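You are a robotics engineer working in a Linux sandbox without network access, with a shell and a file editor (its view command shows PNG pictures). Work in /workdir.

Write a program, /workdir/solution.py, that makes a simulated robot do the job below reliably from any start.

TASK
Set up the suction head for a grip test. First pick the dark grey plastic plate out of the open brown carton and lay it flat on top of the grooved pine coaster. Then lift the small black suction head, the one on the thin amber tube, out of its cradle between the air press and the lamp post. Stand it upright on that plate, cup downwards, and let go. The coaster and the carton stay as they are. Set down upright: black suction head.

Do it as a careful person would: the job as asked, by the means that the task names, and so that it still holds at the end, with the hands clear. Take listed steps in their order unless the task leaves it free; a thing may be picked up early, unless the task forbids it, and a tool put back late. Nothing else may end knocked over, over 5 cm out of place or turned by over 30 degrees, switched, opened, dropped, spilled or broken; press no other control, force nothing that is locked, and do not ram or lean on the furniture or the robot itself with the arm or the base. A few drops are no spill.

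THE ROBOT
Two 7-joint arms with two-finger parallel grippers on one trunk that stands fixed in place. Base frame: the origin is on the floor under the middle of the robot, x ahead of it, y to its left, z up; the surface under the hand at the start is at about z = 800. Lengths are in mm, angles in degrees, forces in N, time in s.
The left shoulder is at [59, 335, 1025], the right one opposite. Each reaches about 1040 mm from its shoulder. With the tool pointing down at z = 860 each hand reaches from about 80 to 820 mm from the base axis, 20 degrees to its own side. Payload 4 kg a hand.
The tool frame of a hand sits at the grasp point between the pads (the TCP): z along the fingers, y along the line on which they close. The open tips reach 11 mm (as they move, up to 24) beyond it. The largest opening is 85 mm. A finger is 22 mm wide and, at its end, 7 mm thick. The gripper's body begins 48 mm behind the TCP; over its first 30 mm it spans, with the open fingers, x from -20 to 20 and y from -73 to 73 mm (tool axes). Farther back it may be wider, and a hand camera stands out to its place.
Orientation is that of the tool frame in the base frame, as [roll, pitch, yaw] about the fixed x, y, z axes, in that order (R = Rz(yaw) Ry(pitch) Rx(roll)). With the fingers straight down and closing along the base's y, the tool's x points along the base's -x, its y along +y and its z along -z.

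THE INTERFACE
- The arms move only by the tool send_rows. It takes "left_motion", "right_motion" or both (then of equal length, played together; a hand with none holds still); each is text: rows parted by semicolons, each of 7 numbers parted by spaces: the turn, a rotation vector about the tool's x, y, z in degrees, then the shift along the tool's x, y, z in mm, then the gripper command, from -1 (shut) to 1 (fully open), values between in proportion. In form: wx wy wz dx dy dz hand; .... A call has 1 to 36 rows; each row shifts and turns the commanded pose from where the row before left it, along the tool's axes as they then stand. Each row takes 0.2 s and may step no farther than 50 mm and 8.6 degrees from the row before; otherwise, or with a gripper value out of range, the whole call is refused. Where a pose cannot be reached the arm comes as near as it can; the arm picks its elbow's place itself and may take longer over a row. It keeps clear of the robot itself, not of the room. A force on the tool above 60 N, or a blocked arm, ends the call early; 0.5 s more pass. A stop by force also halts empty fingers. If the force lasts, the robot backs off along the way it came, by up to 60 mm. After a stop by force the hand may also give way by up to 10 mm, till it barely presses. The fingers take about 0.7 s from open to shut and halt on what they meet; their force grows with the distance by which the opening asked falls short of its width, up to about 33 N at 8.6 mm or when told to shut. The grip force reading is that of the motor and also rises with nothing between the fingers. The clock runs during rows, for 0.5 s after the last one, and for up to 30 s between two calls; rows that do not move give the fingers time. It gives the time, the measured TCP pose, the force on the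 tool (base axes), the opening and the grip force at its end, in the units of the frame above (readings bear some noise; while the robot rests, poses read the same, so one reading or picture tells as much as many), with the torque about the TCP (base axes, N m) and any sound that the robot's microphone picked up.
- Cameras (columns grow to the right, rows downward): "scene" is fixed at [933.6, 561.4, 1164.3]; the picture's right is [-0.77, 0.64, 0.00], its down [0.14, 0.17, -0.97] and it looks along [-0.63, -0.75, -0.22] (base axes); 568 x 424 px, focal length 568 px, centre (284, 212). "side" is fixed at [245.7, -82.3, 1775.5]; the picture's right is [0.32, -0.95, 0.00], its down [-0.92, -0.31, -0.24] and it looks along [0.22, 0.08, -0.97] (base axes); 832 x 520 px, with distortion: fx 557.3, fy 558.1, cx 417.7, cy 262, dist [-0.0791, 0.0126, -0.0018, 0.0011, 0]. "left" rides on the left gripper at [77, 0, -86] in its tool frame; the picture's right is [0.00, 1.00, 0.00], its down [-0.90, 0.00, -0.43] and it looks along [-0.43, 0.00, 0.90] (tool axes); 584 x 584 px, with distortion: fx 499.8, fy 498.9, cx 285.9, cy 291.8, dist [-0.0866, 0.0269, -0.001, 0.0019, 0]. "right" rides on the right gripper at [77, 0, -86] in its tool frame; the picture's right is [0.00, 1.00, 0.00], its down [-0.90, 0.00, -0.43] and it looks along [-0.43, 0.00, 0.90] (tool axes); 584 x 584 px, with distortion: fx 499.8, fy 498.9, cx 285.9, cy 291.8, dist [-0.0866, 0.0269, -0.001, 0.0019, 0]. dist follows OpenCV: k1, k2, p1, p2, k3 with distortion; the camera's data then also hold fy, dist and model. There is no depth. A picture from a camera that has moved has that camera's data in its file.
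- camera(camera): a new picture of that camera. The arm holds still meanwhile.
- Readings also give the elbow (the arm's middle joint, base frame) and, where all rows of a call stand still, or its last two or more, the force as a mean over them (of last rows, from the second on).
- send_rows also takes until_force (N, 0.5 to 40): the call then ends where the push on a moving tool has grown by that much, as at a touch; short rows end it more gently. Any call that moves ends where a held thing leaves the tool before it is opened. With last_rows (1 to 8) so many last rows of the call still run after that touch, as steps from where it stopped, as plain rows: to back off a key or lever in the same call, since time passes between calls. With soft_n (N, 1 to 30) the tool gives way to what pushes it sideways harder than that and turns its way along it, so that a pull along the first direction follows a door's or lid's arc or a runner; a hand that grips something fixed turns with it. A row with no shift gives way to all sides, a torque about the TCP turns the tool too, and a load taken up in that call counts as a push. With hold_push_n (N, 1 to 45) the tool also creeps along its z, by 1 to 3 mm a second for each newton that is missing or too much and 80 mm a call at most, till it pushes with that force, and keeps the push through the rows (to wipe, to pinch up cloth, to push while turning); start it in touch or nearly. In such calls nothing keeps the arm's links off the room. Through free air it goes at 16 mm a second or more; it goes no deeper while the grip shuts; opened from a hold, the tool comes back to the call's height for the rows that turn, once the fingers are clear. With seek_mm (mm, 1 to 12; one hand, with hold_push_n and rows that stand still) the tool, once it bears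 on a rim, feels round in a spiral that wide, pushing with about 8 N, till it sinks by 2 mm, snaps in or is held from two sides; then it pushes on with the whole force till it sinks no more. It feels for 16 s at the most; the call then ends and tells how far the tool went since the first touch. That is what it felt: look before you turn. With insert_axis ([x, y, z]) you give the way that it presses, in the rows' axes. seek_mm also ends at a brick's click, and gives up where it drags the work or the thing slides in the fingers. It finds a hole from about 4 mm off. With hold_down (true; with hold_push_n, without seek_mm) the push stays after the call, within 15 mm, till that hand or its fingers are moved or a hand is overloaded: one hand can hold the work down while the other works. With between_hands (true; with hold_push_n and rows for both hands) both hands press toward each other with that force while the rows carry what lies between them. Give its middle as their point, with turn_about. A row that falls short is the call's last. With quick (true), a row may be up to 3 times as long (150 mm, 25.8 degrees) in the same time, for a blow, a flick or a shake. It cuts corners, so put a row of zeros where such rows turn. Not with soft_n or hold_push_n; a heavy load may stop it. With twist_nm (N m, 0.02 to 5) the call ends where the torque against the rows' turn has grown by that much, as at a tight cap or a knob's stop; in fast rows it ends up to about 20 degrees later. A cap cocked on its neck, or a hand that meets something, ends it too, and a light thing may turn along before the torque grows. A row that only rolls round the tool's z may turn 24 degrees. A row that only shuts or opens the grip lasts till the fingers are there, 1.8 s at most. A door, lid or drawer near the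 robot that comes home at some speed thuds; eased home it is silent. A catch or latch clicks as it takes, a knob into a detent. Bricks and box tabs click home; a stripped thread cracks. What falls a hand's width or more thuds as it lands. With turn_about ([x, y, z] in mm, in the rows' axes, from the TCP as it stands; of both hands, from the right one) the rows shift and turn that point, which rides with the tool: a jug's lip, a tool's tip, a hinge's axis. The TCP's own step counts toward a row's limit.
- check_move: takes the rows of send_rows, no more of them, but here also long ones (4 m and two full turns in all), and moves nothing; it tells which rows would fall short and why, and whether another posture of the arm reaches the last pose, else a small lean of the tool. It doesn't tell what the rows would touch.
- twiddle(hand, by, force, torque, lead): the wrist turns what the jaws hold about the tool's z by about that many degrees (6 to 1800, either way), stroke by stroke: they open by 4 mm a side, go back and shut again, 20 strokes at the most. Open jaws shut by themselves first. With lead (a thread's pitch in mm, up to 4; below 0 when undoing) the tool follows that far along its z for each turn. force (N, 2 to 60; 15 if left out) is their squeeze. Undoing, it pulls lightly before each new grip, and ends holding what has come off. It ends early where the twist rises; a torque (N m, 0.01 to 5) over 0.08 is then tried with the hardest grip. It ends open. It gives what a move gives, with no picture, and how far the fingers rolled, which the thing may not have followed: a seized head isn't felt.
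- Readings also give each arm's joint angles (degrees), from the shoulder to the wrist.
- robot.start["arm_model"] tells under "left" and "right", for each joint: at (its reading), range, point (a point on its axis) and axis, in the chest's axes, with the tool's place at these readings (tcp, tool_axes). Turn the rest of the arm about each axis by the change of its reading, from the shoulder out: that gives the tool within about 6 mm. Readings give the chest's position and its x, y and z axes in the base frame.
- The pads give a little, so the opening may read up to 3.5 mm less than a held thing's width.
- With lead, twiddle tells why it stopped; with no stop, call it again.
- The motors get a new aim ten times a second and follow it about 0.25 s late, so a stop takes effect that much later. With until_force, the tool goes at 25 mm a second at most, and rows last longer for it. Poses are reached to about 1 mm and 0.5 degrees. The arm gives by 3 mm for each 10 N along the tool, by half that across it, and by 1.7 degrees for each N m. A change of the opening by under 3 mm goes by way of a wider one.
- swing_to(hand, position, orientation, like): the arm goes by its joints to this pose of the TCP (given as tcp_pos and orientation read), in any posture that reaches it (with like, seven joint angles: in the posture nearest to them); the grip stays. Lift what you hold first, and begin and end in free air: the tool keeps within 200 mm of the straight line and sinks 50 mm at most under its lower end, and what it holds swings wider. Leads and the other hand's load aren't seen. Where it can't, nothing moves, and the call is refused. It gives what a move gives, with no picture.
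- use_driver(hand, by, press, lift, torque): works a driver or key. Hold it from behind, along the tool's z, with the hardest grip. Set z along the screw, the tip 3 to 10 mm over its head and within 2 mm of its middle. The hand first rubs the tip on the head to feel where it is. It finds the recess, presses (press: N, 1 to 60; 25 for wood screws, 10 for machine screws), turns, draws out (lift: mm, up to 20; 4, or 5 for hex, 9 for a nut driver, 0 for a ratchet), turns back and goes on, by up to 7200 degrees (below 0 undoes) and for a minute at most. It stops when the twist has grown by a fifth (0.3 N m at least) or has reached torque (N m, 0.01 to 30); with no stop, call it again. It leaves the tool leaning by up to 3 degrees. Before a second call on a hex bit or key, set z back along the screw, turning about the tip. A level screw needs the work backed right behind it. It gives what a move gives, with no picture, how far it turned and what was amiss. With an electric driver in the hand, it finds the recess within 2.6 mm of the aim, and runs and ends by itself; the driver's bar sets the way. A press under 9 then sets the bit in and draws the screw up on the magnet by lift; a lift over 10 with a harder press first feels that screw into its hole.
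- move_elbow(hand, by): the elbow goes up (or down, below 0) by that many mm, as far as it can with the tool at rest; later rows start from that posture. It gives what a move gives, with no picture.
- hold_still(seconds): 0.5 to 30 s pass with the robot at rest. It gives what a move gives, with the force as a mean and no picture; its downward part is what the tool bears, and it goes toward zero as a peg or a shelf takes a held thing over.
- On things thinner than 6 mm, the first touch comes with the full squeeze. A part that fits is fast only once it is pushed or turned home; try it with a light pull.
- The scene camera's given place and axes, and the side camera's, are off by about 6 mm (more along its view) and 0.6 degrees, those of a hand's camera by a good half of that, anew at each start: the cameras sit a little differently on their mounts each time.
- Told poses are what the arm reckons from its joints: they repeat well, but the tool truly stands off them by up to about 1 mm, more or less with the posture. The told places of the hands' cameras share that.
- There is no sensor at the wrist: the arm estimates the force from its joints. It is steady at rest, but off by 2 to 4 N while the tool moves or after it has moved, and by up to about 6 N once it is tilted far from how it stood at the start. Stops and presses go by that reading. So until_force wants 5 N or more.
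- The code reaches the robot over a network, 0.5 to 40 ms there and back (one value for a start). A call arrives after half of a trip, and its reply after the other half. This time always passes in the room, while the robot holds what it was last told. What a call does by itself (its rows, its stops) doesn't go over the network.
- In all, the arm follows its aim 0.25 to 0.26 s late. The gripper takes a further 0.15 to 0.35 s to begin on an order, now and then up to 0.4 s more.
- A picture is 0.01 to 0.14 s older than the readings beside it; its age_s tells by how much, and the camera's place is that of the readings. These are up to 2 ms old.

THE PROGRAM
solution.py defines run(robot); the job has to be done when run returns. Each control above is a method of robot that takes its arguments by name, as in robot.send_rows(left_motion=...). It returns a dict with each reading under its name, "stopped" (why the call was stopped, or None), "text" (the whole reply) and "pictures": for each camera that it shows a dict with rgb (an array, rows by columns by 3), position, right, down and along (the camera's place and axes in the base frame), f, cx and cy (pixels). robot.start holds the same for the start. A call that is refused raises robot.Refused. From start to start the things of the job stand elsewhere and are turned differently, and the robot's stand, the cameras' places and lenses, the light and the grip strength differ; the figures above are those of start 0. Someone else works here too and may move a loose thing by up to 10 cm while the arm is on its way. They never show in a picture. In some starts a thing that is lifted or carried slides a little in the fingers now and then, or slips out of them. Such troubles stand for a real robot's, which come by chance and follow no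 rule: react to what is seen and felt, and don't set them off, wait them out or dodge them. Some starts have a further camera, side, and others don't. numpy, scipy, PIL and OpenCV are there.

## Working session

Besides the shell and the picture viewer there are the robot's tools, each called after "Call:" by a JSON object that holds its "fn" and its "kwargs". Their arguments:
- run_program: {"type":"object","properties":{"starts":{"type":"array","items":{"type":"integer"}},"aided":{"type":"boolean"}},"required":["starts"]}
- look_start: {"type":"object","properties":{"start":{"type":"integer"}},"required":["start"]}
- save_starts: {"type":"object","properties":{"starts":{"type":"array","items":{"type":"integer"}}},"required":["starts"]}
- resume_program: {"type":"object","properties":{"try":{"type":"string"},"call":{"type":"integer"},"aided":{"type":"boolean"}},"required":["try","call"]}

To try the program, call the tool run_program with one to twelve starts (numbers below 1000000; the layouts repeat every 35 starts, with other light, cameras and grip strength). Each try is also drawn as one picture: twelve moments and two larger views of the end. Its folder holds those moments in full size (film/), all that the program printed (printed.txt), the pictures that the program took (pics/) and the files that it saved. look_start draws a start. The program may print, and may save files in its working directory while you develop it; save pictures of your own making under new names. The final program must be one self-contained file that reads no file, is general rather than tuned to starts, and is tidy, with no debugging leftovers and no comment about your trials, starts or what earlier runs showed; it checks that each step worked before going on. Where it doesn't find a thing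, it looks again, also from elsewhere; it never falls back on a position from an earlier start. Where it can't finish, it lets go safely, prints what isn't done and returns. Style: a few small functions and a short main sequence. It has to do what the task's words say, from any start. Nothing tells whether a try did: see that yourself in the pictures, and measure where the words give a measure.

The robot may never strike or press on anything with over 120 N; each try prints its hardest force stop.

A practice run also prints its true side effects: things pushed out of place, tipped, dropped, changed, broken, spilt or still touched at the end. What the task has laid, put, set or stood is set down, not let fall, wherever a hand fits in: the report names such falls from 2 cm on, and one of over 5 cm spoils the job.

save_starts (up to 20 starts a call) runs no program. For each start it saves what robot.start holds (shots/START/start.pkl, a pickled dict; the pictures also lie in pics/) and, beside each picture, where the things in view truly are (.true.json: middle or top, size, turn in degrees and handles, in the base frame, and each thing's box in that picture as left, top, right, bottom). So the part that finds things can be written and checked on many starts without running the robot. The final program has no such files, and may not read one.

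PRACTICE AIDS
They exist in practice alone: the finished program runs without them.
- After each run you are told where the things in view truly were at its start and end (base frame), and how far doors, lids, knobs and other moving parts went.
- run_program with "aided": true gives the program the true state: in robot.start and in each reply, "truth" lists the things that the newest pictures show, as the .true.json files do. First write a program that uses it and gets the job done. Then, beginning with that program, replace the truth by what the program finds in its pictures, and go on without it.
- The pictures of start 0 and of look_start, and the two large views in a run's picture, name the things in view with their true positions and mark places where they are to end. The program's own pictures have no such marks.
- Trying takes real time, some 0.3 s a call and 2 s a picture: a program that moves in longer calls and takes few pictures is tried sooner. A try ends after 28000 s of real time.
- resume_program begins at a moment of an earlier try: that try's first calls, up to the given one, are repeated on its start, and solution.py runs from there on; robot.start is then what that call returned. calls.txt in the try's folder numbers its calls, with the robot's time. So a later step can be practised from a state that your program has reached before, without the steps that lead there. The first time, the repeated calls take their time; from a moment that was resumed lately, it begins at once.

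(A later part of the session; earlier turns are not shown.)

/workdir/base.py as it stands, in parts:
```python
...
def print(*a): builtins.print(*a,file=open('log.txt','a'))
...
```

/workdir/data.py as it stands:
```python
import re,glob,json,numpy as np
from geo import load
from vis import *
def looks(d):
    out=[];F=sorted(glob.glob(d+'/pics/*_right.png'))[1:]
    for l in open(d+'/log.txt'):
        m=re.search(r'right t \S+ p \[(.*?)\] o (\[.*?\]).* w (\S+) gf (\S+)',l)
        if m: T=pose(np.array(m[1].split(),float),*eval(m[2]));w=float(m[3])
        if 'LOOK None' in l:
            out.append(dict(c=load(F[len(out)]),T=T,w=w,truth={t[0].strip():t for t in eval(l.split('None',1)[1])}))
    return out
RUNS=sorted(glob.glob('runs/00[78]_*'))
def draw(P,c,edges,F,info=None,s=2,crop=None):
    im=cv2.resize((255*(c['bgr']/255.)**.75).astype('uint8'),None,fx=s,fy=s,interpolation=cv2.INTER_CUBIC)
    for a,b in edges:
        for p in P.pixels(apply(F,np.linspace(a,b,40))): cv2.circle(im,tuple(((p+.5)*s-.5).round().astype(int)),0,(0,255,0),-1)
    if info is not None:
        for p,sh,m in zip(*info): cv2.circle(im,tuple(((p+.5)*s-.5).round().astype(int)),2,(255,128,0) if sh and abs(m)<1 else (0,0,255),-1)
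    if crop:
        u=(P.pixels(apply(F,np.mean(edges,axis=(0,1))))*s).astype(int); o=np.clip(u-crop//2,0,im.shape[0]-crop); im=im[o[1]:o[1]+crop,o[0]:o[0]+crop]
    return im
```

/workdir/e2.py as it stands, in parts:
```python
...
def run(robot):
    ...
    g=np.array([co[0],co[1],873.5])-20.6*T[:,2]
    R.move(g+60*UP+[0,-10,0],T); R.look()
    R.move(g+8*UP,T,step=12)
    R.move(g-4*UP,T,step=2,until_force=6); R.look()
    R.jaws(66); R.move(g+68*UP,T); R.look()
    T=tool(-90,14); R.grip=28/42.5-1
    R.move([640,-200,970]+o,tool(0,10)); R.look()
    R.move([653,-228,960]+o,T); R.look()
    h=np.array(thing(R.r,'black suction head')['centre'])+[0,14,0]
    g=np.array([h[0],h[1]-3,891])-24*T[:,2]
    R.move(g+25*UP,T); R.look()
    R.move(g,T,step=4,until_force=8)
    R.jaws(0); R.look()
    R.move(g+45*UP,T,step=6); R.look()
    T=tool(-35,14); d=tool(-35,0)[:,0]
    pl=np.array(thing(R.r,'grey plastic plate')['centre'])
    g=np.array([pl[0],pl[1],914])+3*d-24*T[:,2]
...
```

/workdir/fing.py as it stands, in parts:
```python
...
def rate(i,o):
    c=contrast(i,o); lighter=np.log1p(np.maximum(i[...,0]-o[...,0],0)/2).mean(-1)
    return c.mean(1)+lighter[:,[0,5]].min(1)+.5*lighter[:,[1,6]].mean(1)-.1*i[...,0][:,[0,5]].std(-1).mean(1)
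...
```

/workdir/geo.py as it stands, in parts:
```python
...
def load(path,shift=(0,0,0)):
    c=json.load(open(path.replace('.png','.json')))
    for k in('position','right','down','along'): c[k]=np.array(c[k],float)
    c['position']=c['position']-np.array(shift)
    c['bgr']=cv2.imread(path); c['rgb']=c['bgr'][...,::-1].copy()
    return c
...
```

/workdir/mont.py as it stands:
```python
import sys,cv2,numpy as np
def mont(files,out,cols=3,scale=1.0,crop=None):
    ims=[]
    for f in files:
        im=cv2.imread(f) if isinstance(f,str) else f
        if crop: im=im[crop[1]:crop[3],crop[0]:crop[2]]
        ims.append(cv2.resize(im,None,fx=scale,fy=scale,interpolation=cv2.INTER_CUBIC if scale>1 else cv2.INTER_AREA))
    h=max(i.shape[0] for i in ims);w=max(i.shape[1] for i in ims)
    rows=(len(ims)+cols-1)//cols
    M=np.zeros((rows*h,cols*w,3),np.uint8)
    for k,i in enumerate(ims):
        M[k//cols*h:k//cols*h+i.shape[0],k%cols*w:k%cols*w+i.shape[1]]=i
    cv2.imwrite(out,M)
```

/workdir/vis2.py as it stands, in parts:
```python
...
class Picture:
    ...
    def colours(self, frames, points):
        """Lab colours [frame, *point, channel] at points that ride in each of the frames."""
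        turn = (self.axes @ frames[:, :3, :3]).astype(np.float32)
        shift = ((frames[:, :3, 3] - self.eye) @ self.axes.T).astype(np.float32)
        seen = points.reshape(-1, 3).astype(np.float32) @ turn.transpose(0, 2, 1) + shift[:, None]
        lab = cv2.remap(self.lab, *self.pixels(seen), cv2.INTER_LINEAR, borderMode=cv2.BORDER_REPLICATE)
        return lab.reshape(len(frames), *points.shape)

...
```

View /workdir/v/a.png

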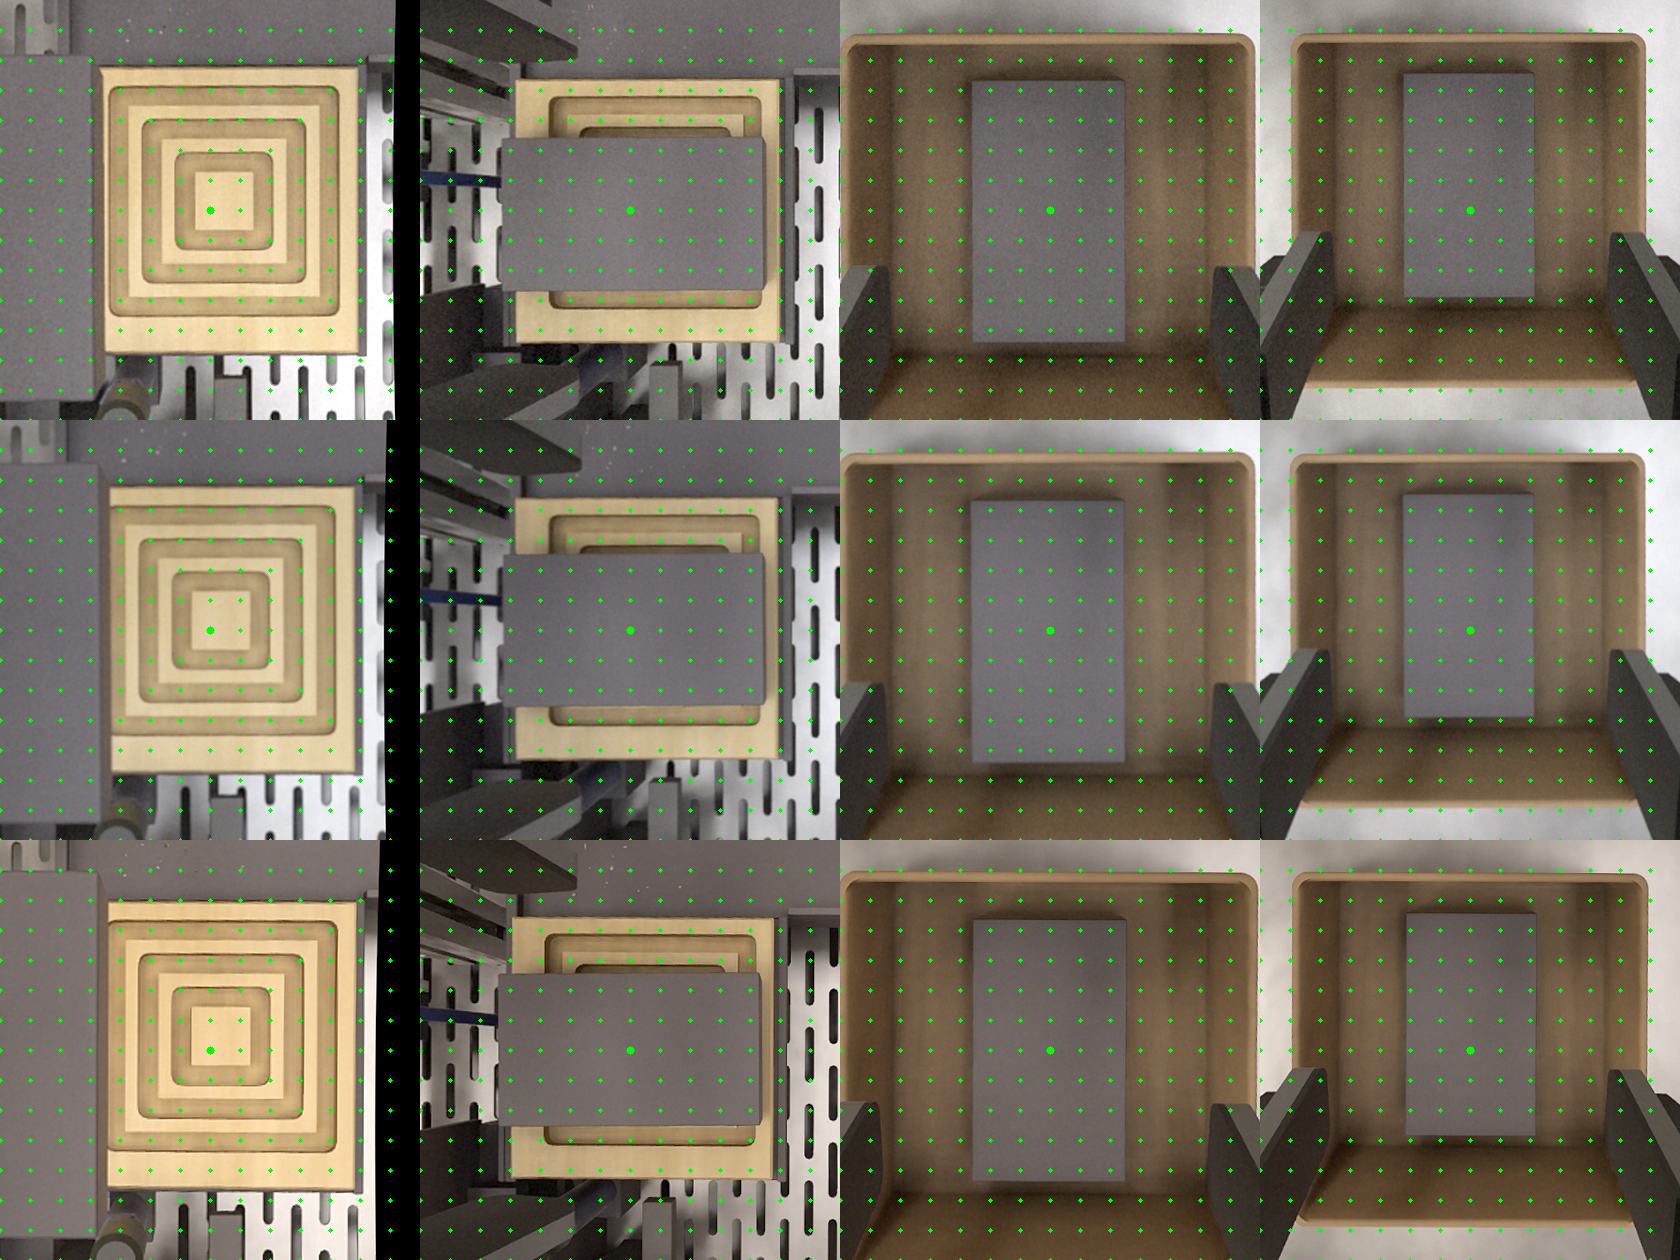

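```bash
cd /workdir && cat an1.py; for d in runs/007_start2 runs/007_start21 runs/008_start7 runs/008_start3; do python an1.py $d; done; ls runs/008_start7; cat runs/008_start7/calls.txt | cut -c1-100 | head -60
```

```text
import re,sys,glob,numpy as np
from scipy.spatial.transform import Rotation as Rot
np.set_printoptions(suppress=True,precision=0)
for d in sorted(glob.glob('runs/00[78]_*')):
    out=[];ex=[]
    for l in open(d+'/log.txt'):
        m=re.search(r'right t \S+ p \[(.*?)\] o (\[.*?\]).* w (\S+) gf (\S+) F (\[.*?\]) (.*)',l)
        if m:
            p=np.array(m[1].split(),float);R=Rot.from_euler('xyz',eval(m[2]),degrees=True).as_matrix();w=float(m[3]);gf=float(m[4])
            if not m[6].startswith('None'): ex.append((round(p[2],1),m[5]))
        if 'EXTRA' in l: ex.append(l.strip()[:120])
        if 'LOOK' in l and gf>10:
            T={t[0]:t for t in eval(l.split('None',1)[1])}
            t=T[' plate' if w>40 else 'n head']; out.append(f"{R.T@(np.array(t[1])-p)}{t[3]}")
    print(d[5:],' '.join(out).replace('. ',' ').replace('.]',']'),'\n      ',ex)
007_start2 [ 1  0 17]0 [ 1  0 16]0 [ 0  0 22]0 [-2 -0 27]3 [-1  0 26]0 [ 9 -0 32]0 [ 9  0 32]1 [ 9 -0 35]0 [ 8  0 35]1 
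       [(np.float64(903.8), '[-0.7 -0.5  3.5]'), (np.float64(940.1), '[-1.3  0.   2.7]')]
007_start21 [-1  0 18]0 [-0  0 18]0 [-0  1 22]0 [-0  0 23]0 [-0  0 22]0 [ 9  0 32]0 [ 9 -1 32]1 [10  1 31]0 [ 9  0 32]0 
       [(np.float64(900.1), '[-1.2 -0.1  2. ]'), (np.float64(936.5), '[1.3 0.8 3.6]')]
008_start10 [ 0  0 18]0 [ 1  0 18]0 [ 1  0 18]1 [ 1  0 18]1 [ 1  1 18]0 [ 9  0 32]0 [ 9 -0 33]0 [ 9  0 33]0 [ 9  0 32]0 
       [(np.float64(894.7), '[ 0.3 -0.9  2.8]'), (np.float64(936.9), '[-1.2 -0.2  1.4]')]
008_start11 [ 0  1 17]0 [ 1  0 17]1 [ 1  0 17]0 [ 1 -0 17]0 [ 2  0 16]0 [ 8 -1 32]0 [ 9 -0 32]1 [ 9 -0 32]0 [ 9  0 32]0 
       [(np.float64(893.8), '[ 1.2 -0.2  2.9]'), (np.float64(936.5), '[0.4 1.5 2.1]')]
008_start13 [ 1  0 16]0 [ 1  0 16]0 [ 2 -0 16]0 [ 1 -0 16]0 [ 1 -0 17]0 [10 -1 32]0 [10 -0 32]0 [10 -0 32]0 [10 -0 32]0 
       []
008_start19 [ 1  1 17]0 [ 1  1 16]1 [ 2  1 16]0 [ 1  1 17]0 [ 2  1 16]0 [10 -1 33]0 [10  0 33]0 [11 -0 32]0 [10  0 33]0 
       [(np.float64(893.3), '[ 0. -1.  2.]'), (np.float64(937.3), '[ 1.  -0.6  1.8]')]
008_start24 [ 1  0 17]0 [ 1 -0 17]1 [ 1  0 17]0 [ 1  0 17]0 [ 1 -0 17]0 [ 9  0 32]0 [10  0 32]0 [ 9 -0 32]0 [ 9  1 32]1 
       [(np.float64(936.9), '[-2.1 -0.6  0.3]')]
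008_start3 [-0 -0 17]0 [ 0 -1 17]0 [-1  0 16]0 [-0  0 16]0 [-1  0 17]0 [10  1 33]0 [10  1 32]0 [ 9  0 33]0 [10  0 32]0 
       [(np.float64(893.8), '[-0.2 -0.1  1.3]'), (np.float64(937.1), '[ 0.1 -1.1  1.4]')]
008_start4 [ 0 -0 17]0 [ 0 -0 17]0 [ 1  1 16]0 [ 1  1 16]0 [ 1  1 16]0 [10  0 32]0 [ 9  0 32]0 [ 9  2 33]1 [ 9  1 32]0 
       [(np.float64(893.8), '[-0.5  0.4  3.3]'), (np.float64(937.0), '[ 1.5 -2.1  1.7]')]
008_start7 [ 1  0 17]0 [ 0 -0 16]1 [-1  0 26]1 [-2 -0 26]1 [-1  0 27]0 [10 -0 32]0 [10  0 32]1 [ 8  0 36]1 [ 8  0 36]1 
       [(np.float64(903.4), '[-0.1 -1.9  1.4]'), (np.float64(941.0), '[ 0.  -1.1  0.2]')]
007_start2 [ 1  0 17]0 [ 1  0 16]0 [ 0  0 22]0 [-2 -0 27]3 [-1  0 26]0 [ 9 -0 32]0 [ 9  0 32]1 [ 9 -0 35]0 [ 8  0 35]1 
       [(np.float64(903.8), '[-0.7 -0.5  3.5]'), (np.float64(940.1), '[-1.3  0.   2.7]')]
007_start21 [-1  0 18]0 [-0  0 18]0 [-0  1 22]0 [-0  0 23]0 [-0  0 22]0 [ 9  0 32]0 [ 9 -1 32]1 [10  1 31]0 [ 9  0 32]0 
       [(np.float64(900.1), '[-1.2 -0.1  2. ]'), (np.float64(936.5), '[1.3 0.8 3.6]')]
008_start10 [ 0  0 18]0 [ 1  0 18]0 [ 1  0 18]1 [ 1  0 18]1 [ 1  1 18]0 [ 9  0 32]0 [ 9 -0 33]0 [ 9  0 33]0 [ 9  0 32]0 
       [(np.float64(894.7), '[ 0.3 -0.9  2.8]'), (np.float64(936.9), '[-1.2 -0.2  1.4]')]
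008_start11 [ 0  1 17]0 [ 1  0 17]1 [ 1  0 17]0 [ 1 -0 17]0 [ 2  0 16]0 [ 8 -1 32]0 [ 9 -0 32]1 [ 9 -0 32]0 [ 9  0 32]0 
       [(np.float64(893.8), '[ 1.2 -0.2  2.9]'), (np.float64(936.5), '[0.4 1.5 2.1]')]
008_start13 [ 1  0 16]0 [ 1  0 16]0 [ 2 -0 16]0 [ 1 -0 16]0 [ 1 -0 17]0 [10 -1 32]0 [10 -0 32]0 [10 -0 32]0 [10 -0 32]0 
       []
008_start19 [ 1  1 17]0 [ 1  1 16]1 [ 2  1 16]0 [ 1  1 17]0 [ 2  1 16]0 [10 -1 33]0 [10  0 33]0 [11 -0 32]0 [10  0 33]0 
       [(np.float64(893.3), '[ 0. -1.  2.]'), (np.float64(937.3), '[ 1.  -0.6  1.8]')]
008_start24 [ 1  0 17]0 [ 1 -0 17]1 [ 1  0 17]0 [ 1  0 17]0 [ 1 -0 17]0 [ 9  0 32]0 [10  0 32]0 [ 9 -0 32]0 [ 9  1 32]1 
       [(np.float64(936.9), '[-2.1 -0.6  0.3]')]
008_start3 [-0 -0 17]0 [ 0 -1 17]0 [-1  0 16]0 [-0  0 16]0 [-1  0 17]0 [10  1 33]0 [10  1 32]0 [ 9  0 33]0 [10  0 32]0 
       [(np.float64(893.8), '[-0.2 -0.1  1.3]'), (np.float64(937.1), '[ 0.1 -1.1  1.4]')]
008_start4 [ 0 -0 17]0 [ 0 -0 17]0 [ 1  1 16]0 [ 1  1 16]0 [ 1  1 16]0 [10  0 32]0 [ 9  0 32]0 [ 9  2 33]1 [ 9  1 32]0 
       [(np.float64(893.8), '[-0.5  0.4  3.3]'), (np.float64(937.0), '[ 1.5 -2.1  1.7]')]
008_start7 [ 1  0 17]0 [ 0 -0 16]1 [-1  0 26]1 [-2 -0 26]1 [-1  0 27]0 [10 -0 32]0 [10  0 32]1 [ 8  0 36]1 [ 8  0 36]1 
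       [(np.float64(903.4), '[-0.1 -1.9  1.4]'), (np.float64(941.0), '[ 0.  -1.1  0.2]')]
007_start2 [ 1  0 17]0 [ 1  0 16]0 [ 0  0 22]0 [-2 -0 27]3 [-1  0 26]0 [ 9 -0 32]0 [ 9  0 32]1 [ 9 -0 35]0 [ 8  0 35]1 
       [(np.float64(903.8), '[-0.7 -0.5  3.5]'), (np.float64(940.1), '[-1.3  0.   2.7]')]
007_start21 [-1  0 18]0 [-0  0 18]0 [-0  1 22]0 [-0  0 23]0 [-0  0 22]0 [ 9  0 32]0 [ 9 -1 32]1 [10  1 31]0 [ 9  0 32]0 
       [(np.float64(900.1), '[-1.2 -0.1  2. ]'), (np.float64(936.5), '[1.3 0.8 3.6]')]
008_start10 [ 0  0 18]0 [ 1  0 18]0 [ 1  0 18]1 [ 1  0 18]1 [ 1  1 18]0 [ 9  0 32]0 [ 9 -0 33]0 [ 9  0 33]0 [ 9  0 32]0 
       [(np.float64(894.7), '[ 0.3 -0.9  2.8]'), (np.float64(936.9), '[-1.2 -0.2  1.4]')]
008_start11 [ 0  1 17]0 [ 1  0 17]1 [ 1  0 17]0 [ 1 -0 17]0 [ 2  0 16]0 [ 8 -1 32]0 [ 9 -0 32]1 [ 9 -0 32]0 [ 9  0 32]0 
       [(np.float64(893.8), '[ 1.2 -0.2  2.9]'), (np.float64(936.5), '[0.4 1.5 2.1]')]
008_start13 [ 1  0 16]0 [ 1  0 16]0 [ 2 -0 16]0 [ 1 -0 16]0 [ 1 -0 17]0 [10 -1 32]0 [10 -0 32]0 [10 -0 32]0 [10 -0 32]0 
       []
008_start19 [ 1  1 17]0 [ 1  1 16]1 [ 2  1 16]0 [ 1  1 17]0 [ 2  1 16]0 [10 -1 33]0 [10  0 33]0 [11 -0 32]0 [10  0 33]0 
       [(np.float64(893.3), '[ 0. -1.  2.]'), (np.float64(937.3), '[ 1.  -0.6  1.8]')]
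008_start24 [ 1  0 17]0 [ 1 -0 17]1 [ 1  0 17]0 [ 1  0 17]0 [ 1 -0 17]0 [ 9  0 32]0 [10  0 32]0 [ 9 -0 32]0 [ 9  1 32]1 
       [(np.float64(936.9), '[-2.1 -0.6  0.3]')]
008_start3 [-0 -0 17]0 [ 0 -1 17]0 [-1  0 16]0 [-0  0 16]0 [-1  0 17]0 [10  1 33]0 [10  1 32]0 [ 9  0 33]0 [10  0 32]0 
       [(np.float64(893.8), '[-0.2 -0.1  1.3]'), (np.float64(937.1), '[ 0.1 -1.1  1.4]')]
008_start4 [ 0 -0 17]0 [ 0 -0 17]0 [ 1  1 16]0 [ 1  1 16]0 [ 1  1 16]0 [10  0 32]0 [ 9  0 32]0 [ 9  2 33]1 [ 9  1 32]0 
       [(np.float64(893.8), '[-0.5  0.4  3.3]'), (np.float64(937.0), '[ 1.5 -2.1  1.7]')]
008_start7 [ 1  0 17]0 [ 0 -0 16]1 [-1  0 26]1 [-2 -0 26]1 [-1  0 27]0 [10 -0 32]0 [10  0 32]1 [ 8  0 36]1 [ 8  0 36]1 
       [(np.float64(903.4), '[-0.1 -1.9  1.4]'), (np.float64(941.0), '[ 0.  -1.1  0.2]')]
007_start2 [ 1  0 17]0 [ 1  0 16]0 [ 0  0 22]0 [-2 -0 27]3 [-1  0 26]0 [ 9 -0 32]0 [ 9  0 32]1 [ 9 -0 35]0 [ 8  0 35]1 
       [(np.float64(903.8), '[-0.7 -0.5  3.5]'), (np.float64(940.1), '[-1.3  0.   2.7]')]
007_start21 [-1  0 18]0 [-0  0 18]0 [-0  1 22]0 [-0  0 23]0 [-0  0 22]0 [ 9  0 32]0 [ 9 -1 32]1 [10  1 31]0 [ 9  0 32]0 
       [(np.float64(900.1), '[-1.2 -0.1  2. ]'), (np.float64(936.5), '[1.3 0.8 3.6]')]
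008_start10 [ 0  0 18]0 [ 1  0 18]0 [ 1  0 18]1 [ 1  0 18]1 [ 1  1 18]0 [ 9  0 32]0 [ 9 -0 33]0 [ 9  0 33]0 [ 9  0 32]0 
       [(np.float64(894.7), '[ 0.3 -0.9  2.8]'), (np.float64(936.9), '[-1.2 -0.2  1.4]')]
008_start11 [ 0  1 17]0 [ 1  0 17]1 [ 1  0 17]0 [ 1 -0 17]0 [ 2  0 16]0 [ 8 -1 32]0 [ 9 -0 32]1 [ 9 -0 32]0 [ 9  0 32]0 
       [(np.float64(893.8), '[ 1.2 -0.2  2.9]'), (np.float64(936.5), '[0.4 1.5 2.1]')]
008_start13 [ 1  0 16]0 [ 1  0 16]0 [ 2 -0 16]0 [ 1 -0 16]0 [ 1 -0 17]0 [10 -1 32]0 [10 -0 32]0 [10 -0 32]0 [10 -0 32]0 
       []
008_start19 [ 1  1 17]0 [ 1  1 16]1 [ 2  1 16]0 [ 1  1 17]0 [ 2  1 16]0 [10 -1 33]0 [10  0 33]0 [11 -0 32]0 [10  0 33]0 
       [(np.float64(893.3), '[ 0. -1.  2.]'), (np.float64(937.3), '[ 1.  -0.6  1.8]')]
008_start24 [ 1  0 17]0 [ 1 -0 17]1 [ 1  0 17]0 [ 1  0 17]0 [ 1 -0 17]0 [ 9  0 32]0 [10  0 32]0 [ 9 -0 32]0 [ 9  1 32]1 
       [(np.float64(936.9), '[-2.1 -0.6  0.3]')]
008_start3 [-0 -0 17]0 [ 0 -1 17]0 [-1  0 16]0 [-0  0 16]0 [-1  0 17]0 [10  1 33]0 [10  1 32]0 [ 9  0 33]0 [10  0 32]0 
       [(np.float64(893.8), '[-0.2 -0.1  1.3]'), (np.float64(937.1), '[ 0.1 -1.1  1.4]')]
008_start4 [ 0 -0 17]0 [ 0 -0 17]0 [ 1  1 16]0 [ 1  1 16]0 [ 1  1 16]0 [10  0 32]0 [ 9  0 32]0 [ 9  2 33]1 [ 9  1 32]0 
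       [(np.float64(893.8), '[-0.5  0.4  3.3]'), (np.float64(937.0), '[ 1.5 -2.1  1.7]')]
008_start7 [ 1  0 17]0 [ 0 -0 16]1 [-1  0 26]1 [-2 -0 26]1 [-1  0 27]0 [10 -0 32]0 [10  0 32]1 [ 8  0 36]1 [ 8  0 36]1 
       [(np.float64(903.4), '[-0.1 -1.9  1.4]'), (np.float64(941.0), '[ 0.  -1.1  0.2]')]
calls.txt
film
film.png
log.txt
pics
printed.txt
solution.py
1 2.6 s send_rows
2 4.0 s send_rows
3 9.2 s swing_to
4 9.2 s camera
5 11.0 s send_rows
6 11.0 s camera
7 11.7 s send_rows
8 14.1 s send_rows
9 15.8 s send_rows
10 15.8 s camera
11 17.6 s send_rows
12 17.6 s camera
13 19.1 s send_rows
14 21.2 s send_rows
15 23.3 s send_rows
16 23.3 s camera
17 24.7 s send_rows
18 24.7 s camera
19 26.2 s send_rows
20 27.5 s send_rows
21 27.5 s camera
22 29.2 s send_rows
23 30.1 s send_rows
24 30.1 s camera
25 31.2 s send_rows
26 31.2 s camera
27 34.9 s send_rows
28 34.9 s camera
29 35.6 s send_rows
30 35.6 s camera
31 37.6 s send_rows
32 39.3 s send_rows
33 39.3 s camera
34 41.4 s send_rows
35 41.4 s camera
36 44.1 s send_rows
37 44.1 s camera
38 45.2 s send_rows
39 46.9 s send_rows
40 46.9 s camera
41 48.8 s send_rows
42 50.5 s send_rows
43 50.5 s camera
44 51.9 s send_rows
45 51.9 s camera
46 53.7 s send_rows
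47 53.7 s camera
48 57.2 s hold_still
```

```bash
cd /workdir && cat kin.py t3.py t4.py; cat runs/008_start7/printed.txt | head -20
```

```text
import numpy as np,pickle
from scipy.spatial.transform import Rotation as Rot
from scipy.optimize import minimize,least_squares
def rod(a,t):
    K=np.array([[0,-a[2],a[1]],[a[2],0,-a[0]],[-a[1],a[0],0]]); return np.eye(3)+np.sin(t)*K+(1-np.cos(t))*K@K
class Arm:
    def __init__(s,start,h):
        m=start['arm_model'][h]; s.q0=np.array(m['at']); s.lim=np.array(m['range'])
        C=np.array(start['chest axes']).T; o=np.array(start['chest position'])
        s.P=np.array(m['point'])@C.T+o; s.A=np.array(m['axis'])@C.T; s.A/=np.linalg.norm(s.A,axis=1)[:,None]
        s.t=C@np.array(m['tcp'])+o; s.R=C@np.array(m['tool_axes']).T
    def fk(s,q):
        R=np.eye(3);t=np.zeros(3);P=[];A=[]
        for p,a,d in zip(s.P,s.A,np.radians(np.array(q)-s.q0)):
            P.append(R@p+t);A.append(R@a)
            r=rod(a,d); t=t+R@(p-r@p); R=R@r
        return R@s.t+t,R@s.R,np.array(P),np.array(A)
    def jac(s,q):
        t,R,P,A=s.fk(q); return t,R,P,np.r_[np.cross(A,t-P).T,300*A.T]*np.pi/180
    def ik(s,p,Rt,q,n=60):
        q=np.array(q,float)
        for i in range(n):
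            t,R,P,J=s.jac(q); e=np.r_[p-t,300*Rot.from_matrix(Rt@R.T).as_rotvec()]
            if np.linalg.norm(e)<.05: return q
            d=J.T@np.linalg.solve(J@J.T+.01*np.eye(6),e); q+=d*min(1,15/abs(d).max())
        return None
    def loop(s,p,Rt,q,step=3,n=250):
        q=s.ik(p,Rt,q); out=[]; last=None
        if q is None: return out
        for i in range(n):
            out.append(q.copy()); v=np.linalg.svd(s.jac(q)[3])[2][-1]
            if last is not None and v@last<0: v=-v
            last=v; q=s.ik(p,Rt,q+step*v)
            if q is None: break
        return out
def tool(yaw,tilt=0):
    "camera side (tool x) toward heading yaw; tilt leans the wrist away from the camera side"
    x=np.array([np.cos(np.radians(yaw)),np.sin(np.radians(yaw)),0]); z=np.array([0,0,-1.]); y=np.cross(z,x)
    return np.c_[x,y,z]@rod(np.array([0,1.,0]),np.radians(tilt))
def spheres(arm,q):
    t,R,P,A=arm.fk(q); S=[]
    for a,b,r0,r1 in [(P[1],P[3],50,50),(P[3],P[5],50,46),(P[5],t-100*R[:,2],46,46)]:
        for u in np.linspace(0,1,16): S.append([*(a+(b-a)*u),r0+(r1-r0)*u])
    for u in(-25,25): S.append([*(P[3]+A[3]*u),50])
    for u in(-20,20): S.append([*(P[5]+A[5]*u),42])
    for x,y,z,r in[(77,0,-86,26),(60,25,-165,28),(60,-25,-165,28),(0,45,-60,30),(0,-45,-60,30),(-50,0,-110,30)]: S.append([*(t+R@[x,y,z]),r])
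    return np.array(S)
BOX={'post':((479,-288,800),(509,-258,2000)),'lamp':((428,-328,1080),(480,-276,1545)),'press':((635,-9,960),(667,23,1092))}
for i,u in enumerate(np.linspace(0,1,12)):
    c=np.array([564,-65])*(1-u)+np.array([729,70])*u; BOX[f'beam{i}']=((c[0]-14,c[1]-14,800),(c[0]+14,c[1]+14,968))
def clear(arm,q,o):
    S=spheres(arm,q); out={}
    for k,(lo,hi) in BOX.items():
        d=np.linalg.norm(S[:,:3]-np.clip(S[:,:3],np.add(lo,o),np.add(hi,o)),axis=1)-S[:,3]
        k=k[:4] if k.startswith('beam') else k; out[k]=min(out.get(k,1e9),d.min())
    return out
def wrap(q): return (np.array(q)+180)%360-180
from kin import *
np.set_printoptions(suppress=True,precision=1,linewidth=200)
st=pickle.load(open('shots/0/start.pkl','rb')); a=Arm(st,'right')
def sim(a,q,p,R,n=30):
    t0,R0=a.fk(q)[:2]; w=Rot.from_matrix(R0.T@R).as_rotvec(); Q=[]
    for u in np.linspace(0,1,n+1)[1:]:
        q=a.ik(t0+(np.array(p)-t0)*u,R0@Rot.from_rotvec(w*u).as_matrix(),q); Q.append(q)
        if q is None: break
    return Q
if __name__=='__main__':
    print(sim(a,a.q0,(354,-49.4,1100),tool(180))[-1])
    print(a.fk([0.8,24.5,-66.5,80.3,22.4,89.6,114.4])[0], a.fk([ 21.3 , 55.4 ,-86.,   72.5 , 55.6 , 96.5 ,175.5])[0])
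    for s in range(0,35,3):
        st=pickle.load(open(f'shots/{s}/start.pkl','rb')); print(s,st['right_joint angles'],st['left_joint angles'])
from kin import *
from t3 import sim
np.set_printoptions(suppress=True,precision=0,linewidth=200)
st=pickle.load(open('shots/0/start.pkl','rb')); a=Arm(st,'right')
def rep(Q,o,tag):
    if Q[-1] is None: print(tag,'unreachable'); return
    C=[clear(a,q,o) for q in Q]; print(tag,Q[-1],a.fk(Q[-1])[2][3],{k:int(min(c[k] for c in C)) for k in C[0]})
for o in [(0,0,0),(50,50,0)]:
  for like in ([70,32,28,75,-14,77,45],[80,45,70,75,-40,85,60]):
    o=np.array(o)
    q=a.ik(np.array([380,60,1050.]),tool(90,10),like); print(o,q)
    for p,R in [((354,95,828),tool(90,10)),((354,95,1030),tool(90,10)),((450,-80,1030),tool(45,10)),((600,-120,1030),tool(0,10)),((669,-115,960),tool(0,10)),((669,-115,892),tool(0,10)),((669,-115,960),tool(0,10)),((653,-215,990),tool(-90,14)),((653,-231,908),tool(-90,14)),((653,-231,960),tool(-90,14)),((669,-115,960),tool(-40,14))]:
        Q=sim(a,q,p+o,R); rep(Q,o,p)
        if Q[-1] is None: break
        q=Q[-1]
```

```bash
cd /workdir && cat > p1.py <<'E'
"""Lay the grey plate on the pine coaster, then stand the suction head on the plate.

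Poses are 4 x 4 matrices in the base frame (mm, degrees). A thing's own frame lies in the middle
of its top face, x along its length and z up. Things are found by fitting their outlines to
pictures from the right hand's camera.
"""
from collections import namedtuple

import cv2
import numpy as np
from scipy.spatial.transform import Rotation


class Trouble(Exception):
    """A step has not worked."""


# Geometry

def poses(values):
    """Matrices for rows of (x, y, z, roll, pitch, yaw)."""
    frames = np.tile(np.eye(4), (len(values), 1, 1))
    frames[:, :3, :3] = Rotation.from_euler("xyz", values[:, 3:], degrees=True).as_matrix()
    frames[:, :3, 3] = values[:, :3]
    return frames


def pose(x=0, y=0, z=0, roll=0, pitch=0, yaw=0):
    return poses(np.array([[x, y, z, roll, pitch, yaw]], float))[0]


def aim(x, y, z, heading, lean):
    """Tool pose with the camera's side towards heading and the fingers leaning that way."""
    return pose(x, y, z, 180, -lean, heading)


def raised(frame, by):
    return pose(z=by) @ frame


def heading_of(frame):
    return np.degrees(np.arctan2(frame[1, 0], frame[0, 0]))


def tilt_of(frame):
    return np.degrees(np.arccos(np.clip(frame[2, 2], -1, 1)))


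def between(first, second):
    """The second pose as seen from the first."""
    return np.linalg.inv(first) @ second


def turn_of(frame):
    return Rotation.from_matrix(frame[:3, :3]).as_rotvec(degrees=True)


# Outlines and how well a picture agrees with them

Shape = namedtuple("Shape", "name edges thickness rate least")


def rectangle(x0, x1, half_width, z=0):
    """Edges as (start, end, outward): the two along x, then the ends at x1 and x0."""
    w = half_width
    return [[(x0, -w, z), (x1, -w, z), (0, -1, 0)], [(x0, w, z), (x1, w, z), (0, 1, 0)],
            [(x1, -w, z), (x1, w, z), (1, 0, 0)], [(x0, -w, z), (x0, w, z), (-1, 0, 0)]]


def pad_flank(side):
    """Edges of the light flank of one finger pad, in the tool frame at full opening."""
    inner, outer = 44.3 * side, 49.3 * side
    return [[(11, inner, -27.5), (11, inner, 7.3), (0, -side, 0)],
            [(11, inner, -27.5), (11, outer, -27.5), (0, 0, -1)],
            [(11, outer, -15.5), (11, outer, 7.3), (0, side, 0)],
            [(11, 42.6 * side, 7.3), (11, outer, 7.3), (0, 0, 1)],
            [(-11, 42.6 * side, -17.5), (-11, 42.6 * side, 5.3), (-0.5, -0.85 * side, 0)]]


def share(amount, half):
    """Mean along each edge of a score from 0 to 1 that is 0.5 where amount equals half."""
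    amount = np.maximum(amount, 0)
    return (amount / (amount + half)).mean(axis=-1)


def contrast(inside, outside):
    return share(np.linalg.norm(inside - outside, axis=-1), 6)


def yellower(inside, outside):
    return share(inside[..., 2] - outside[..., 2], 6)


def rate_fingers(inside, outside):
    lighter = share(inside[..., 0] - outside[..., 0], 6)
    return 0.6 * contrast(inside, outside).mean(axis=1) + 0.1 * lighter[:, [0, 1, 5, 6]].sum(axis=1)


def rate_coaster(inside, outside):
    edges = yellower(inside, outside)
    return 0.7 * edges.mean(axis=1) + 0.3 * edges.min(axis=1)


def rate_plate(inside, outside):
    edges = contrast(inside, outside)
    off_grey = np.maximum(np.abs(inside[..., 2]) - 7, 0) + np.maximum(np.abs(inside[..., 0] - 33) - 17, 0)
    return 0.8 * edges.mean(axis=1) + 0.2 * edges.min(axis=1) - share(off_grey, 6).mean(axis=1)


def rate_head(inside, outside):
    """The first four edges are the black body's, the others those of its brass fitting."""
    off_black = np.maximum(np.abs(inside[:, :4, :, 2]) - 7, 0) + np.maximum(inside[:, :4, :, 0] - 40, 0)
    body = contrast(inside[:, :4], outside[:, :4]) - share(off_black, 6)
    return 0.4 * body.mean(axis=1) + 0.6 * yellower(inside[:, 4:], outside[:, 4:]).mean(axis=1)


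FINGERS = Shape("fingers", pad_flank(-1) + pad_flank(1), 0, rate_fingers, 0.3)
COASTER = Shape("coaster", rectangle(-47.5, 47.5, 47.5)[:3], 0, rate_coaster, 0.3)
PLATE = Shape("plate", rectangle(-43.5, 43.5, 25.5), 14.7, rate_plate, 0.3)
HEAD = Shape("suction head", rectangle(-17.5, 17.5, 8) + rectangle(21.5, 28, 4.7, -7)[:2]
             + rectangle(30, 40.5, 5.1, -7)[:2] + rectangle(21.5, 40.7, 2.6, -2.7)[2:], 0, rate_head, 0.3)


class Picture:
    def __init__(self, data, mount_error):
        self.axes = np.array([data["right"], data["down"], data["along"]], float)
        self.eye = np.array(data["position"], float) + mount_error
        self.lens = [float(v) for v in (data["f"], data.get("fy", data["f"]), data["cx"], data["cy"])]
        self.distortion = [float(v) for v in data.get("dist", np.zeros(5))]
        smooth = cv2.GaussianBlur(np.asarray(data["rgb"], np.float32), (0, 0), 1.0)
        self.lab = cv2.cvtColor(smooth / 255, cv2.COLOR_RGB2Lab)

    def pixels(self, seen):
        """Columns and rows of points given in the camera's axes."""
        x, y = (np.clip(seen[..., k] / np.maximum(seen[..., 2], 1), -1, 1) for k in (0, 1))
        (fx, fy, cx, cy), (k1, k2, p1, p2, k3) = self.lens, self.distortion
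        r = x * x + y * y
        gain = 1 + r * (k1 + r * (k2 + r * k3))
        return (fx * (x * gain + 2 * p1 * x * y + p2 * (r + 2 * x * x)) + cx,
                fy * (y * gain + 2 * p2 * x * y + p1 * (r + 2 * y * y)) + cy)

    def colours(self, frames, points):
        """Lab colours [frame, *point, channel] at points that ride in each of the frames."""
        turn = (self.axes @ frames[:, :3, :3]).astype(np.float32)
        shift = ((frames[:, :3, 3] - self.eye) @ self.axes.T).astype(np.float32)
        seen = points.reshape(-1, 3).astype(np.float32) @ turn.transpose(0, 2, 1) + shift[:, None]
        lab = cv2.remap(self.lab, *self.pixels(seen), cv2.INTER_LINEAR, borderMode=cv2.BORDER_REPLICATE)
        return lab.reshape(len(frames), *points.shape)

    def fit(self, shape, around, span, step):
        """Best pose and rating within span (x, y, z, roll, pitch, yaw) of around, by ever finer grids."""
        start, end, out = np.array(shape.edges, float).transpose(1, 0, 2)
        lever = np.linalg.norm(np.r_[start, end], axis=1).max()
        unit = np.r_[1, 1, 1, [np.degrees(1 / lever)] * 3]
        span, samples = np.array(span, float), 5
        while True:
            on = start[:, None] + np.linspace(0.1, 0.9, samples)[:, None] * (end - start)[:, None]
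            faces_eye = ((between(around, pose(*self.eye))[:3, 3] - start) * out).sum(axis=1) > 0
            gap, flank = out[:, None] * (step + 0.25), np.outer(faces_eye, [0, 0, shape.thickness])[:, None]
            points = np.stack([on - gap, on + gap - flank])
            ticks = [np.arange(-n, n + 1) * step * u for n, u in zip(np.round(span / unit / step), unit)]
            grid = np.stack(np.meshgrid(*ticks), -1).reshape(-1, 6)
            ratings = np.concatenate([shape.rate(*self.colours(around @ poses(part), points).swapaxes(0, 1))
                                      for part in np.array_split(grid, len(grid) // 4000 + 1)])
            around = around @ pose(*grid[ratings.argmax()])
            if step < 0.3:
                return around, ratings.max()
            span, step, samples = (span > 0) * unit * step * 1.1, step / 2, 12
E
cat > tv.py <<'E'
from p1 import *
import data,time,pickle
np.set_printoptions(suppress=True,precision=2,linewidth=200)
def err(F,G):
    D=between(G,F); e=np.r_[D[:3,3],turn_of(D)]; return e
def tp(t,up,dx=0):
    return pose(*t[1],yaw=t[2])@pose(dx,0,up)
def sym(F,G):
    return F if F[:3,0]@G[:3,0]>0 else F@pose(yaw=180)
if __name__=='__main__':
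  R={}
  cal=pickle.load(open('cal.pkl','rb'))
  def rec(k,F,G,r,t0): R.setdefault(k,[]).append([*err(F,G),r,time.time()-t0])
  for d in data.RUNS:
    L=data.looks(d); t0=time.time()
    F,r=Picture(L[0]['c'],0).fit(FINGERS,L[0]['T'],(10,10,14,0,0,0),1); e=-between(L[0]['T'],F)[:3,3]
    x=cal[d]; eff=x[:3]+np.cross(np.radians(x[3:6]),[-66,0,80.]); rec('fing',pose(*e),pose(*eff),r,t0)
    P=[Picture(l['c'],l['T'][:3,:3]@e) for l in L]
    def T(k,n): return L[k]['truth'][n]
    t0=time.time(); G=tp(T(0,'plate'),7.5); F,r=P[0].fit(PLATE,pose(380,100,818.7,yaw=90),(150,120,0,0,0,90),4); rec('plate0',sym(F,G),G,r,t0)
    t0=time.time(); F,r=P[1].fit(PLATE,F,(40,40,0,0,0,40),3); rec('plate1',sym(F,G),G,r,t0)
    t0=time.time(); F,r=P[1].fit(PLATE,F,(3,3,6,6,6,3),2); rec('plate1 6d',sym(F,G),G,r,t0)
    GR=aim(0,0,-11.2,0,10)@pose(z=-20.6)
    for k in(2,3,4,5,6):
        t0=time.time(); G=tp(T(k,'plate'),7.5); F,r=P[k].fit(PLATE,L[k]['T']@np.linalg.inv(GR)@pose(z=-4),(8,3,10,0,10,0),2); rec(f'held{k}',sym(F,G),G,r,t0)
    t0=time.time(); G=pose(*T(4,'oaster')[1])@pose(z=6); F,r=P[4].fit(COASTER,pose(690,-115,870),(120,130,0,0,0,45),4); rec('coaster4',F,G,r,t0)
    for k in(7,17):
        t0=time.time(); F,r=P[k].fit(COASTER,G,(20,20,0,0,0,10),2); rec(f'coaster{k}',F,G,r,t0)
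    for k in(7,8,17):
        t0=time.time(); G2=tp(T(k,'plate'),7.5); F,r=P[k].fit(PLATE,G@pose(z=14.7),(30,30,0,0,0,30),2); rec(f'laid{k}',sym(F,G2),G2,r,t0)
    t0=time.time(); G=tp(T(8,'n head'),23,-12.3); F,r=P[8].fit(HEAD,pose(680,-230,908,yaw=-90),(100,100,0,0,0,60),2); rec('head8',F,G,r,t0)
    for k in(9,10):
        t0=time.time(); F,r=P[k].fit(HEAD,G,(15,15,0,0,0,15),1.5); rec(f'head{k}',F,G,r,t0)
    GR=aim(1.3,0,-17,0,14)@pose(z=-24)
    for k in(11,12,13,14):
        t0=time.time(); G=tp(T(k,'n head'),23,-12.3); F,r=P[k].fit(HEAD,L[k]['T']@np.linalg.inv(GR)@pose(z=-4),(8,2,10,0,10,0),1); rec(f'hheld{k}',F,G,r,t0)
    t0=time.time(); G=tp(T(17,'n head'),23,-12.3); F,r=P[17].fit(HEAD,G,(15,15,0,0,0,30),1.5); rec('stood',F,G,r,t0)
  for k,v in R.items():
    v=np.array(v); print(f'{k:10}',v[:,:6].mean(0).round(1),v[:,:6].std(0).round(1),abs(v[:,:6]).max(0).round(1),v[:,6].min().round(2),v[:,6].max().round(2),v[:,7].max().round(1))
E
python tv.py
```

```text
fing       [-0.2 -0.3 -0.   0.   0.   0. ] [0.8 0.8 0.5 0.  0.  0. ] [2. 2. 1. 0. 0. 0.] 0.61 0.74 0.2
plate0     [-0.4 -0.5  0.2  0.   0.   0.1] [0.8 0.8 0.  0.  0.  0.2] [2.  1.5 0.2 0.  0.  0.6] 0.52 0.58 0.7
plate1     [ 0.5 -0.4  0.2  0.   0.   0. ] [0.6 0.4 0.  0.  0.  0.2] [1.7 1.2 0.2 0.  0.  0.4] 0.58 0.64 0.1
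plate1 6d  [ 1.  -0.4 -0.2  0.7  0.9  0.1] [0.6 0.5 0.9 0.6 0.9 0.2] [2.2 1.2 2.3 1.7 1.7 0.4] 0.61 0.66 0.3
held2      [ 1.1 -0.4 -0.4  0.1 -0.6 -0. ] [0.7 0.4 1.  0.1 0.8 0.2] [2.7 1.2 2.5 0.3 2.6 0.3] 0.5 0.57 0.0
held3      [-0.1 -0.3  0.4 -0.2 -0.6  0.2] [0.4 0.4 0.8 0.1 0.5 0.1] [0.7 0.9 1.9 0.3 1.3 0.3] 0.54 0.6 0.0
held4      [ 0.1 -0.3  0.   0.  -0.9 -0. ] [0.9 0.9 0.7 0.2 0.8 0.2] [2.4 2.3 1.1 0.4 2.4 0.4] 0.65 0.74 0.0
held5      [-0.5 -0.2 -0.  -0.1 -2.9 -0.1] [1.  1.1 1.  0.1 2.9 0.1] [ 1.9  2.6  2.1  0.3 10.2  0.2] 0.47 0.69 0.0
held6      [ 0.1 -0.1  0.4  0.1 -3.2  0. ] [0.8 1.2 0.7 0.1 2.2 0.3] [1.8 2.7 1.8 0.2 7.6 0.7] 0.41 0.65 0.0
coaster4   [1.2 0.7 0.  0.  0.  0.1] [0.9 1.  0.  0.  0.  0.2] [2.5 2.7 0.  0.  0.  0.4] 0.64 0.7 0.3
coaster7   [1.1 0.5 0.  0.  0.  0.2] [0.8 1.1 0.  0.  0.  0.2] [2.  2.7 0.  0.  0.  0.6] 0.66 0.73 0.0
coaster17  [1.2 0.5 0.  0.  0.  0.1] [1.  1.  0.  0.  0.  0.4] [2.7 2.5 0.  0.  0.  0.9] 0.44 0.66 0.0
laid7      [ 0.3 -0.2  0.2  0.   0.   0.2] [1.1 1.2 0.  0.  0.  0.4] [2.5 2.8 0.2 0.  0.  0.7] 0.63 0.71 0.1
laid8      [ 0.3 -1.   0.2  0.   0.   0.1] [0.9 2.2 0.  0.  0.  0.6] [2.  7.  0.2 0.  0.  1.6] 0.35 0.59 0.1
laid17     [-0.4 -0.3  0.2  0.   0.   0.2] [0.8 1.1 0.  0.  0.  0.3] [1.5 2.5 0.2 0.  0.  0.7] 0.47 0.65 0.1
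head8      [-0.4 -0.3  0.   0.   0.   1.9] [1.  0.8 0.  0.  0.  0.2] [2.2 2.  0.  0.  0.  2.1] 0.66 0.7 2.6
head9      [ 0.6  0.7  0.   0.   0.  -0.8] [1.5 2.4 0.  0.  0.  3. ] [2.4 5.6 0.  0.  0.  4.9] 0.45 0.53 0.0
head10     [ 0.9  0.8  0.   0.   0.  -1.2] [1.5 1.2 0.  0.  0.  1.8] [3.  2.8 0.  0.  0.  4.7] 0.45 0.54 0.0
hheld11    [ 1.3 -0.1  2.4 -0.   7.1 -0. ] [1.6 1.5 0.6 0.2 1.1 0.3] [3.2 2.9 3.4 0.3 9.1 0.7] 0.54 0.62 0.2
hheld12    [1.4 0.1 3.3 0.1 7.6 0. ] [1.5 1.4 2.  0.2 2.  0.1] [ 3.1  3.3  7.4  0.5 11.9  0.2] 0.55 0.65 0.1
hheld13    [ 0.9 -0.   2.2 -0.   6.5  0.3] [1.1 1.6 1.1 0.2 1.6 0.4] [3.  3.6 4.  0.3 9.3 0.8] 0.51 0.55 0.1
hheld14    [ 1.1  0.2  1.6 -0.1  7.8  0.2] [1.3 1.4 1.3 0.2 1.3 0.2] [ 2.6  3.4  3.6  0.4 10.3  0.8] 0.52 0.58 0.1
stood      [ 1.7  0.6  0.   0.   0.  -3.8] [4.2 1.  0.  0.  0.  6.1] [10.2  2.8  0.   0.   0.  17.6] 0.29 0.54 0.1
```

```bash
cd /workdir && cat > dr.py <<'E'
import cv2,numpy as np
def draw(P,bgr,shape,F,crop=300,s=2,col=(0,255,0),im=None):
    if im is None: im=cv2.resize((255*(bgr/255.)**.65).astype('uint8'),None,fx=s,fy=s,interpolation=cv2.INTER_CUBIC)
    A=[]
    for a,b,_ in shape.edges:
        W=np.linspace(a,b,14)@F[:3,:3].T+F[:3,3]; u,v=P.pixels((W-P.eye)@P.axes.T); U=(np.c_[u,v]+.5)*s-.5; A.append(U)
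        for p in U: cv2.circle(im,tuple(p.round().astype(int)),1,col,-1)
    if crop:
        A=np.concatenate(A); c=((A.min(0)+A.max(0))/2).astype(int); w,h=(crop,crop) if np.isscalar(crop) else crop
        o=np.clip(c-[w//2,h//2],0,[im.shape[1]-w,im.shape[0]-h]); im=im[o[1]:o[1]+h,o[0]:o[0]+w]
    return im
E
cat > tv2.py <<'E'
from tv import *
from dr import draw
from mont import mont
ims=[]
for d in data.RUNS[:9:4]:
    L=data.looks(d)
    F,r=Picture(L[0]['c'],0).fit(FINGERS,L[0]['T'],(10,10,14,0,0,0),1); e=-between(L[0]['T'],F)[:3,3]
    GR=aim(1.3,0,-17,0,14)@pose(z=-24)
    for k in(9,10,11,13,17):
        l=L[k]; P=Picture(l['c'],l['T'][:3,:3]@e); G=tp(l['truth']['n head'],23,-12.3)
        if k in(11,13): F,r=P.fit(HEAD,L[k]['T']@np.linalg.inv(GR)@pose(z=-4),(8,2,10,0,10,0),1)
        else: F,r=P.fit(HEAD,G,(15,15,0,0,0,15),1.5)
        ims.append(draw(P,l['c']['bgr'],HEAD,F,(300,560)))
mont(ims,'v/a.png',5)
E
python tv2.py
```

```text
(no output)
```

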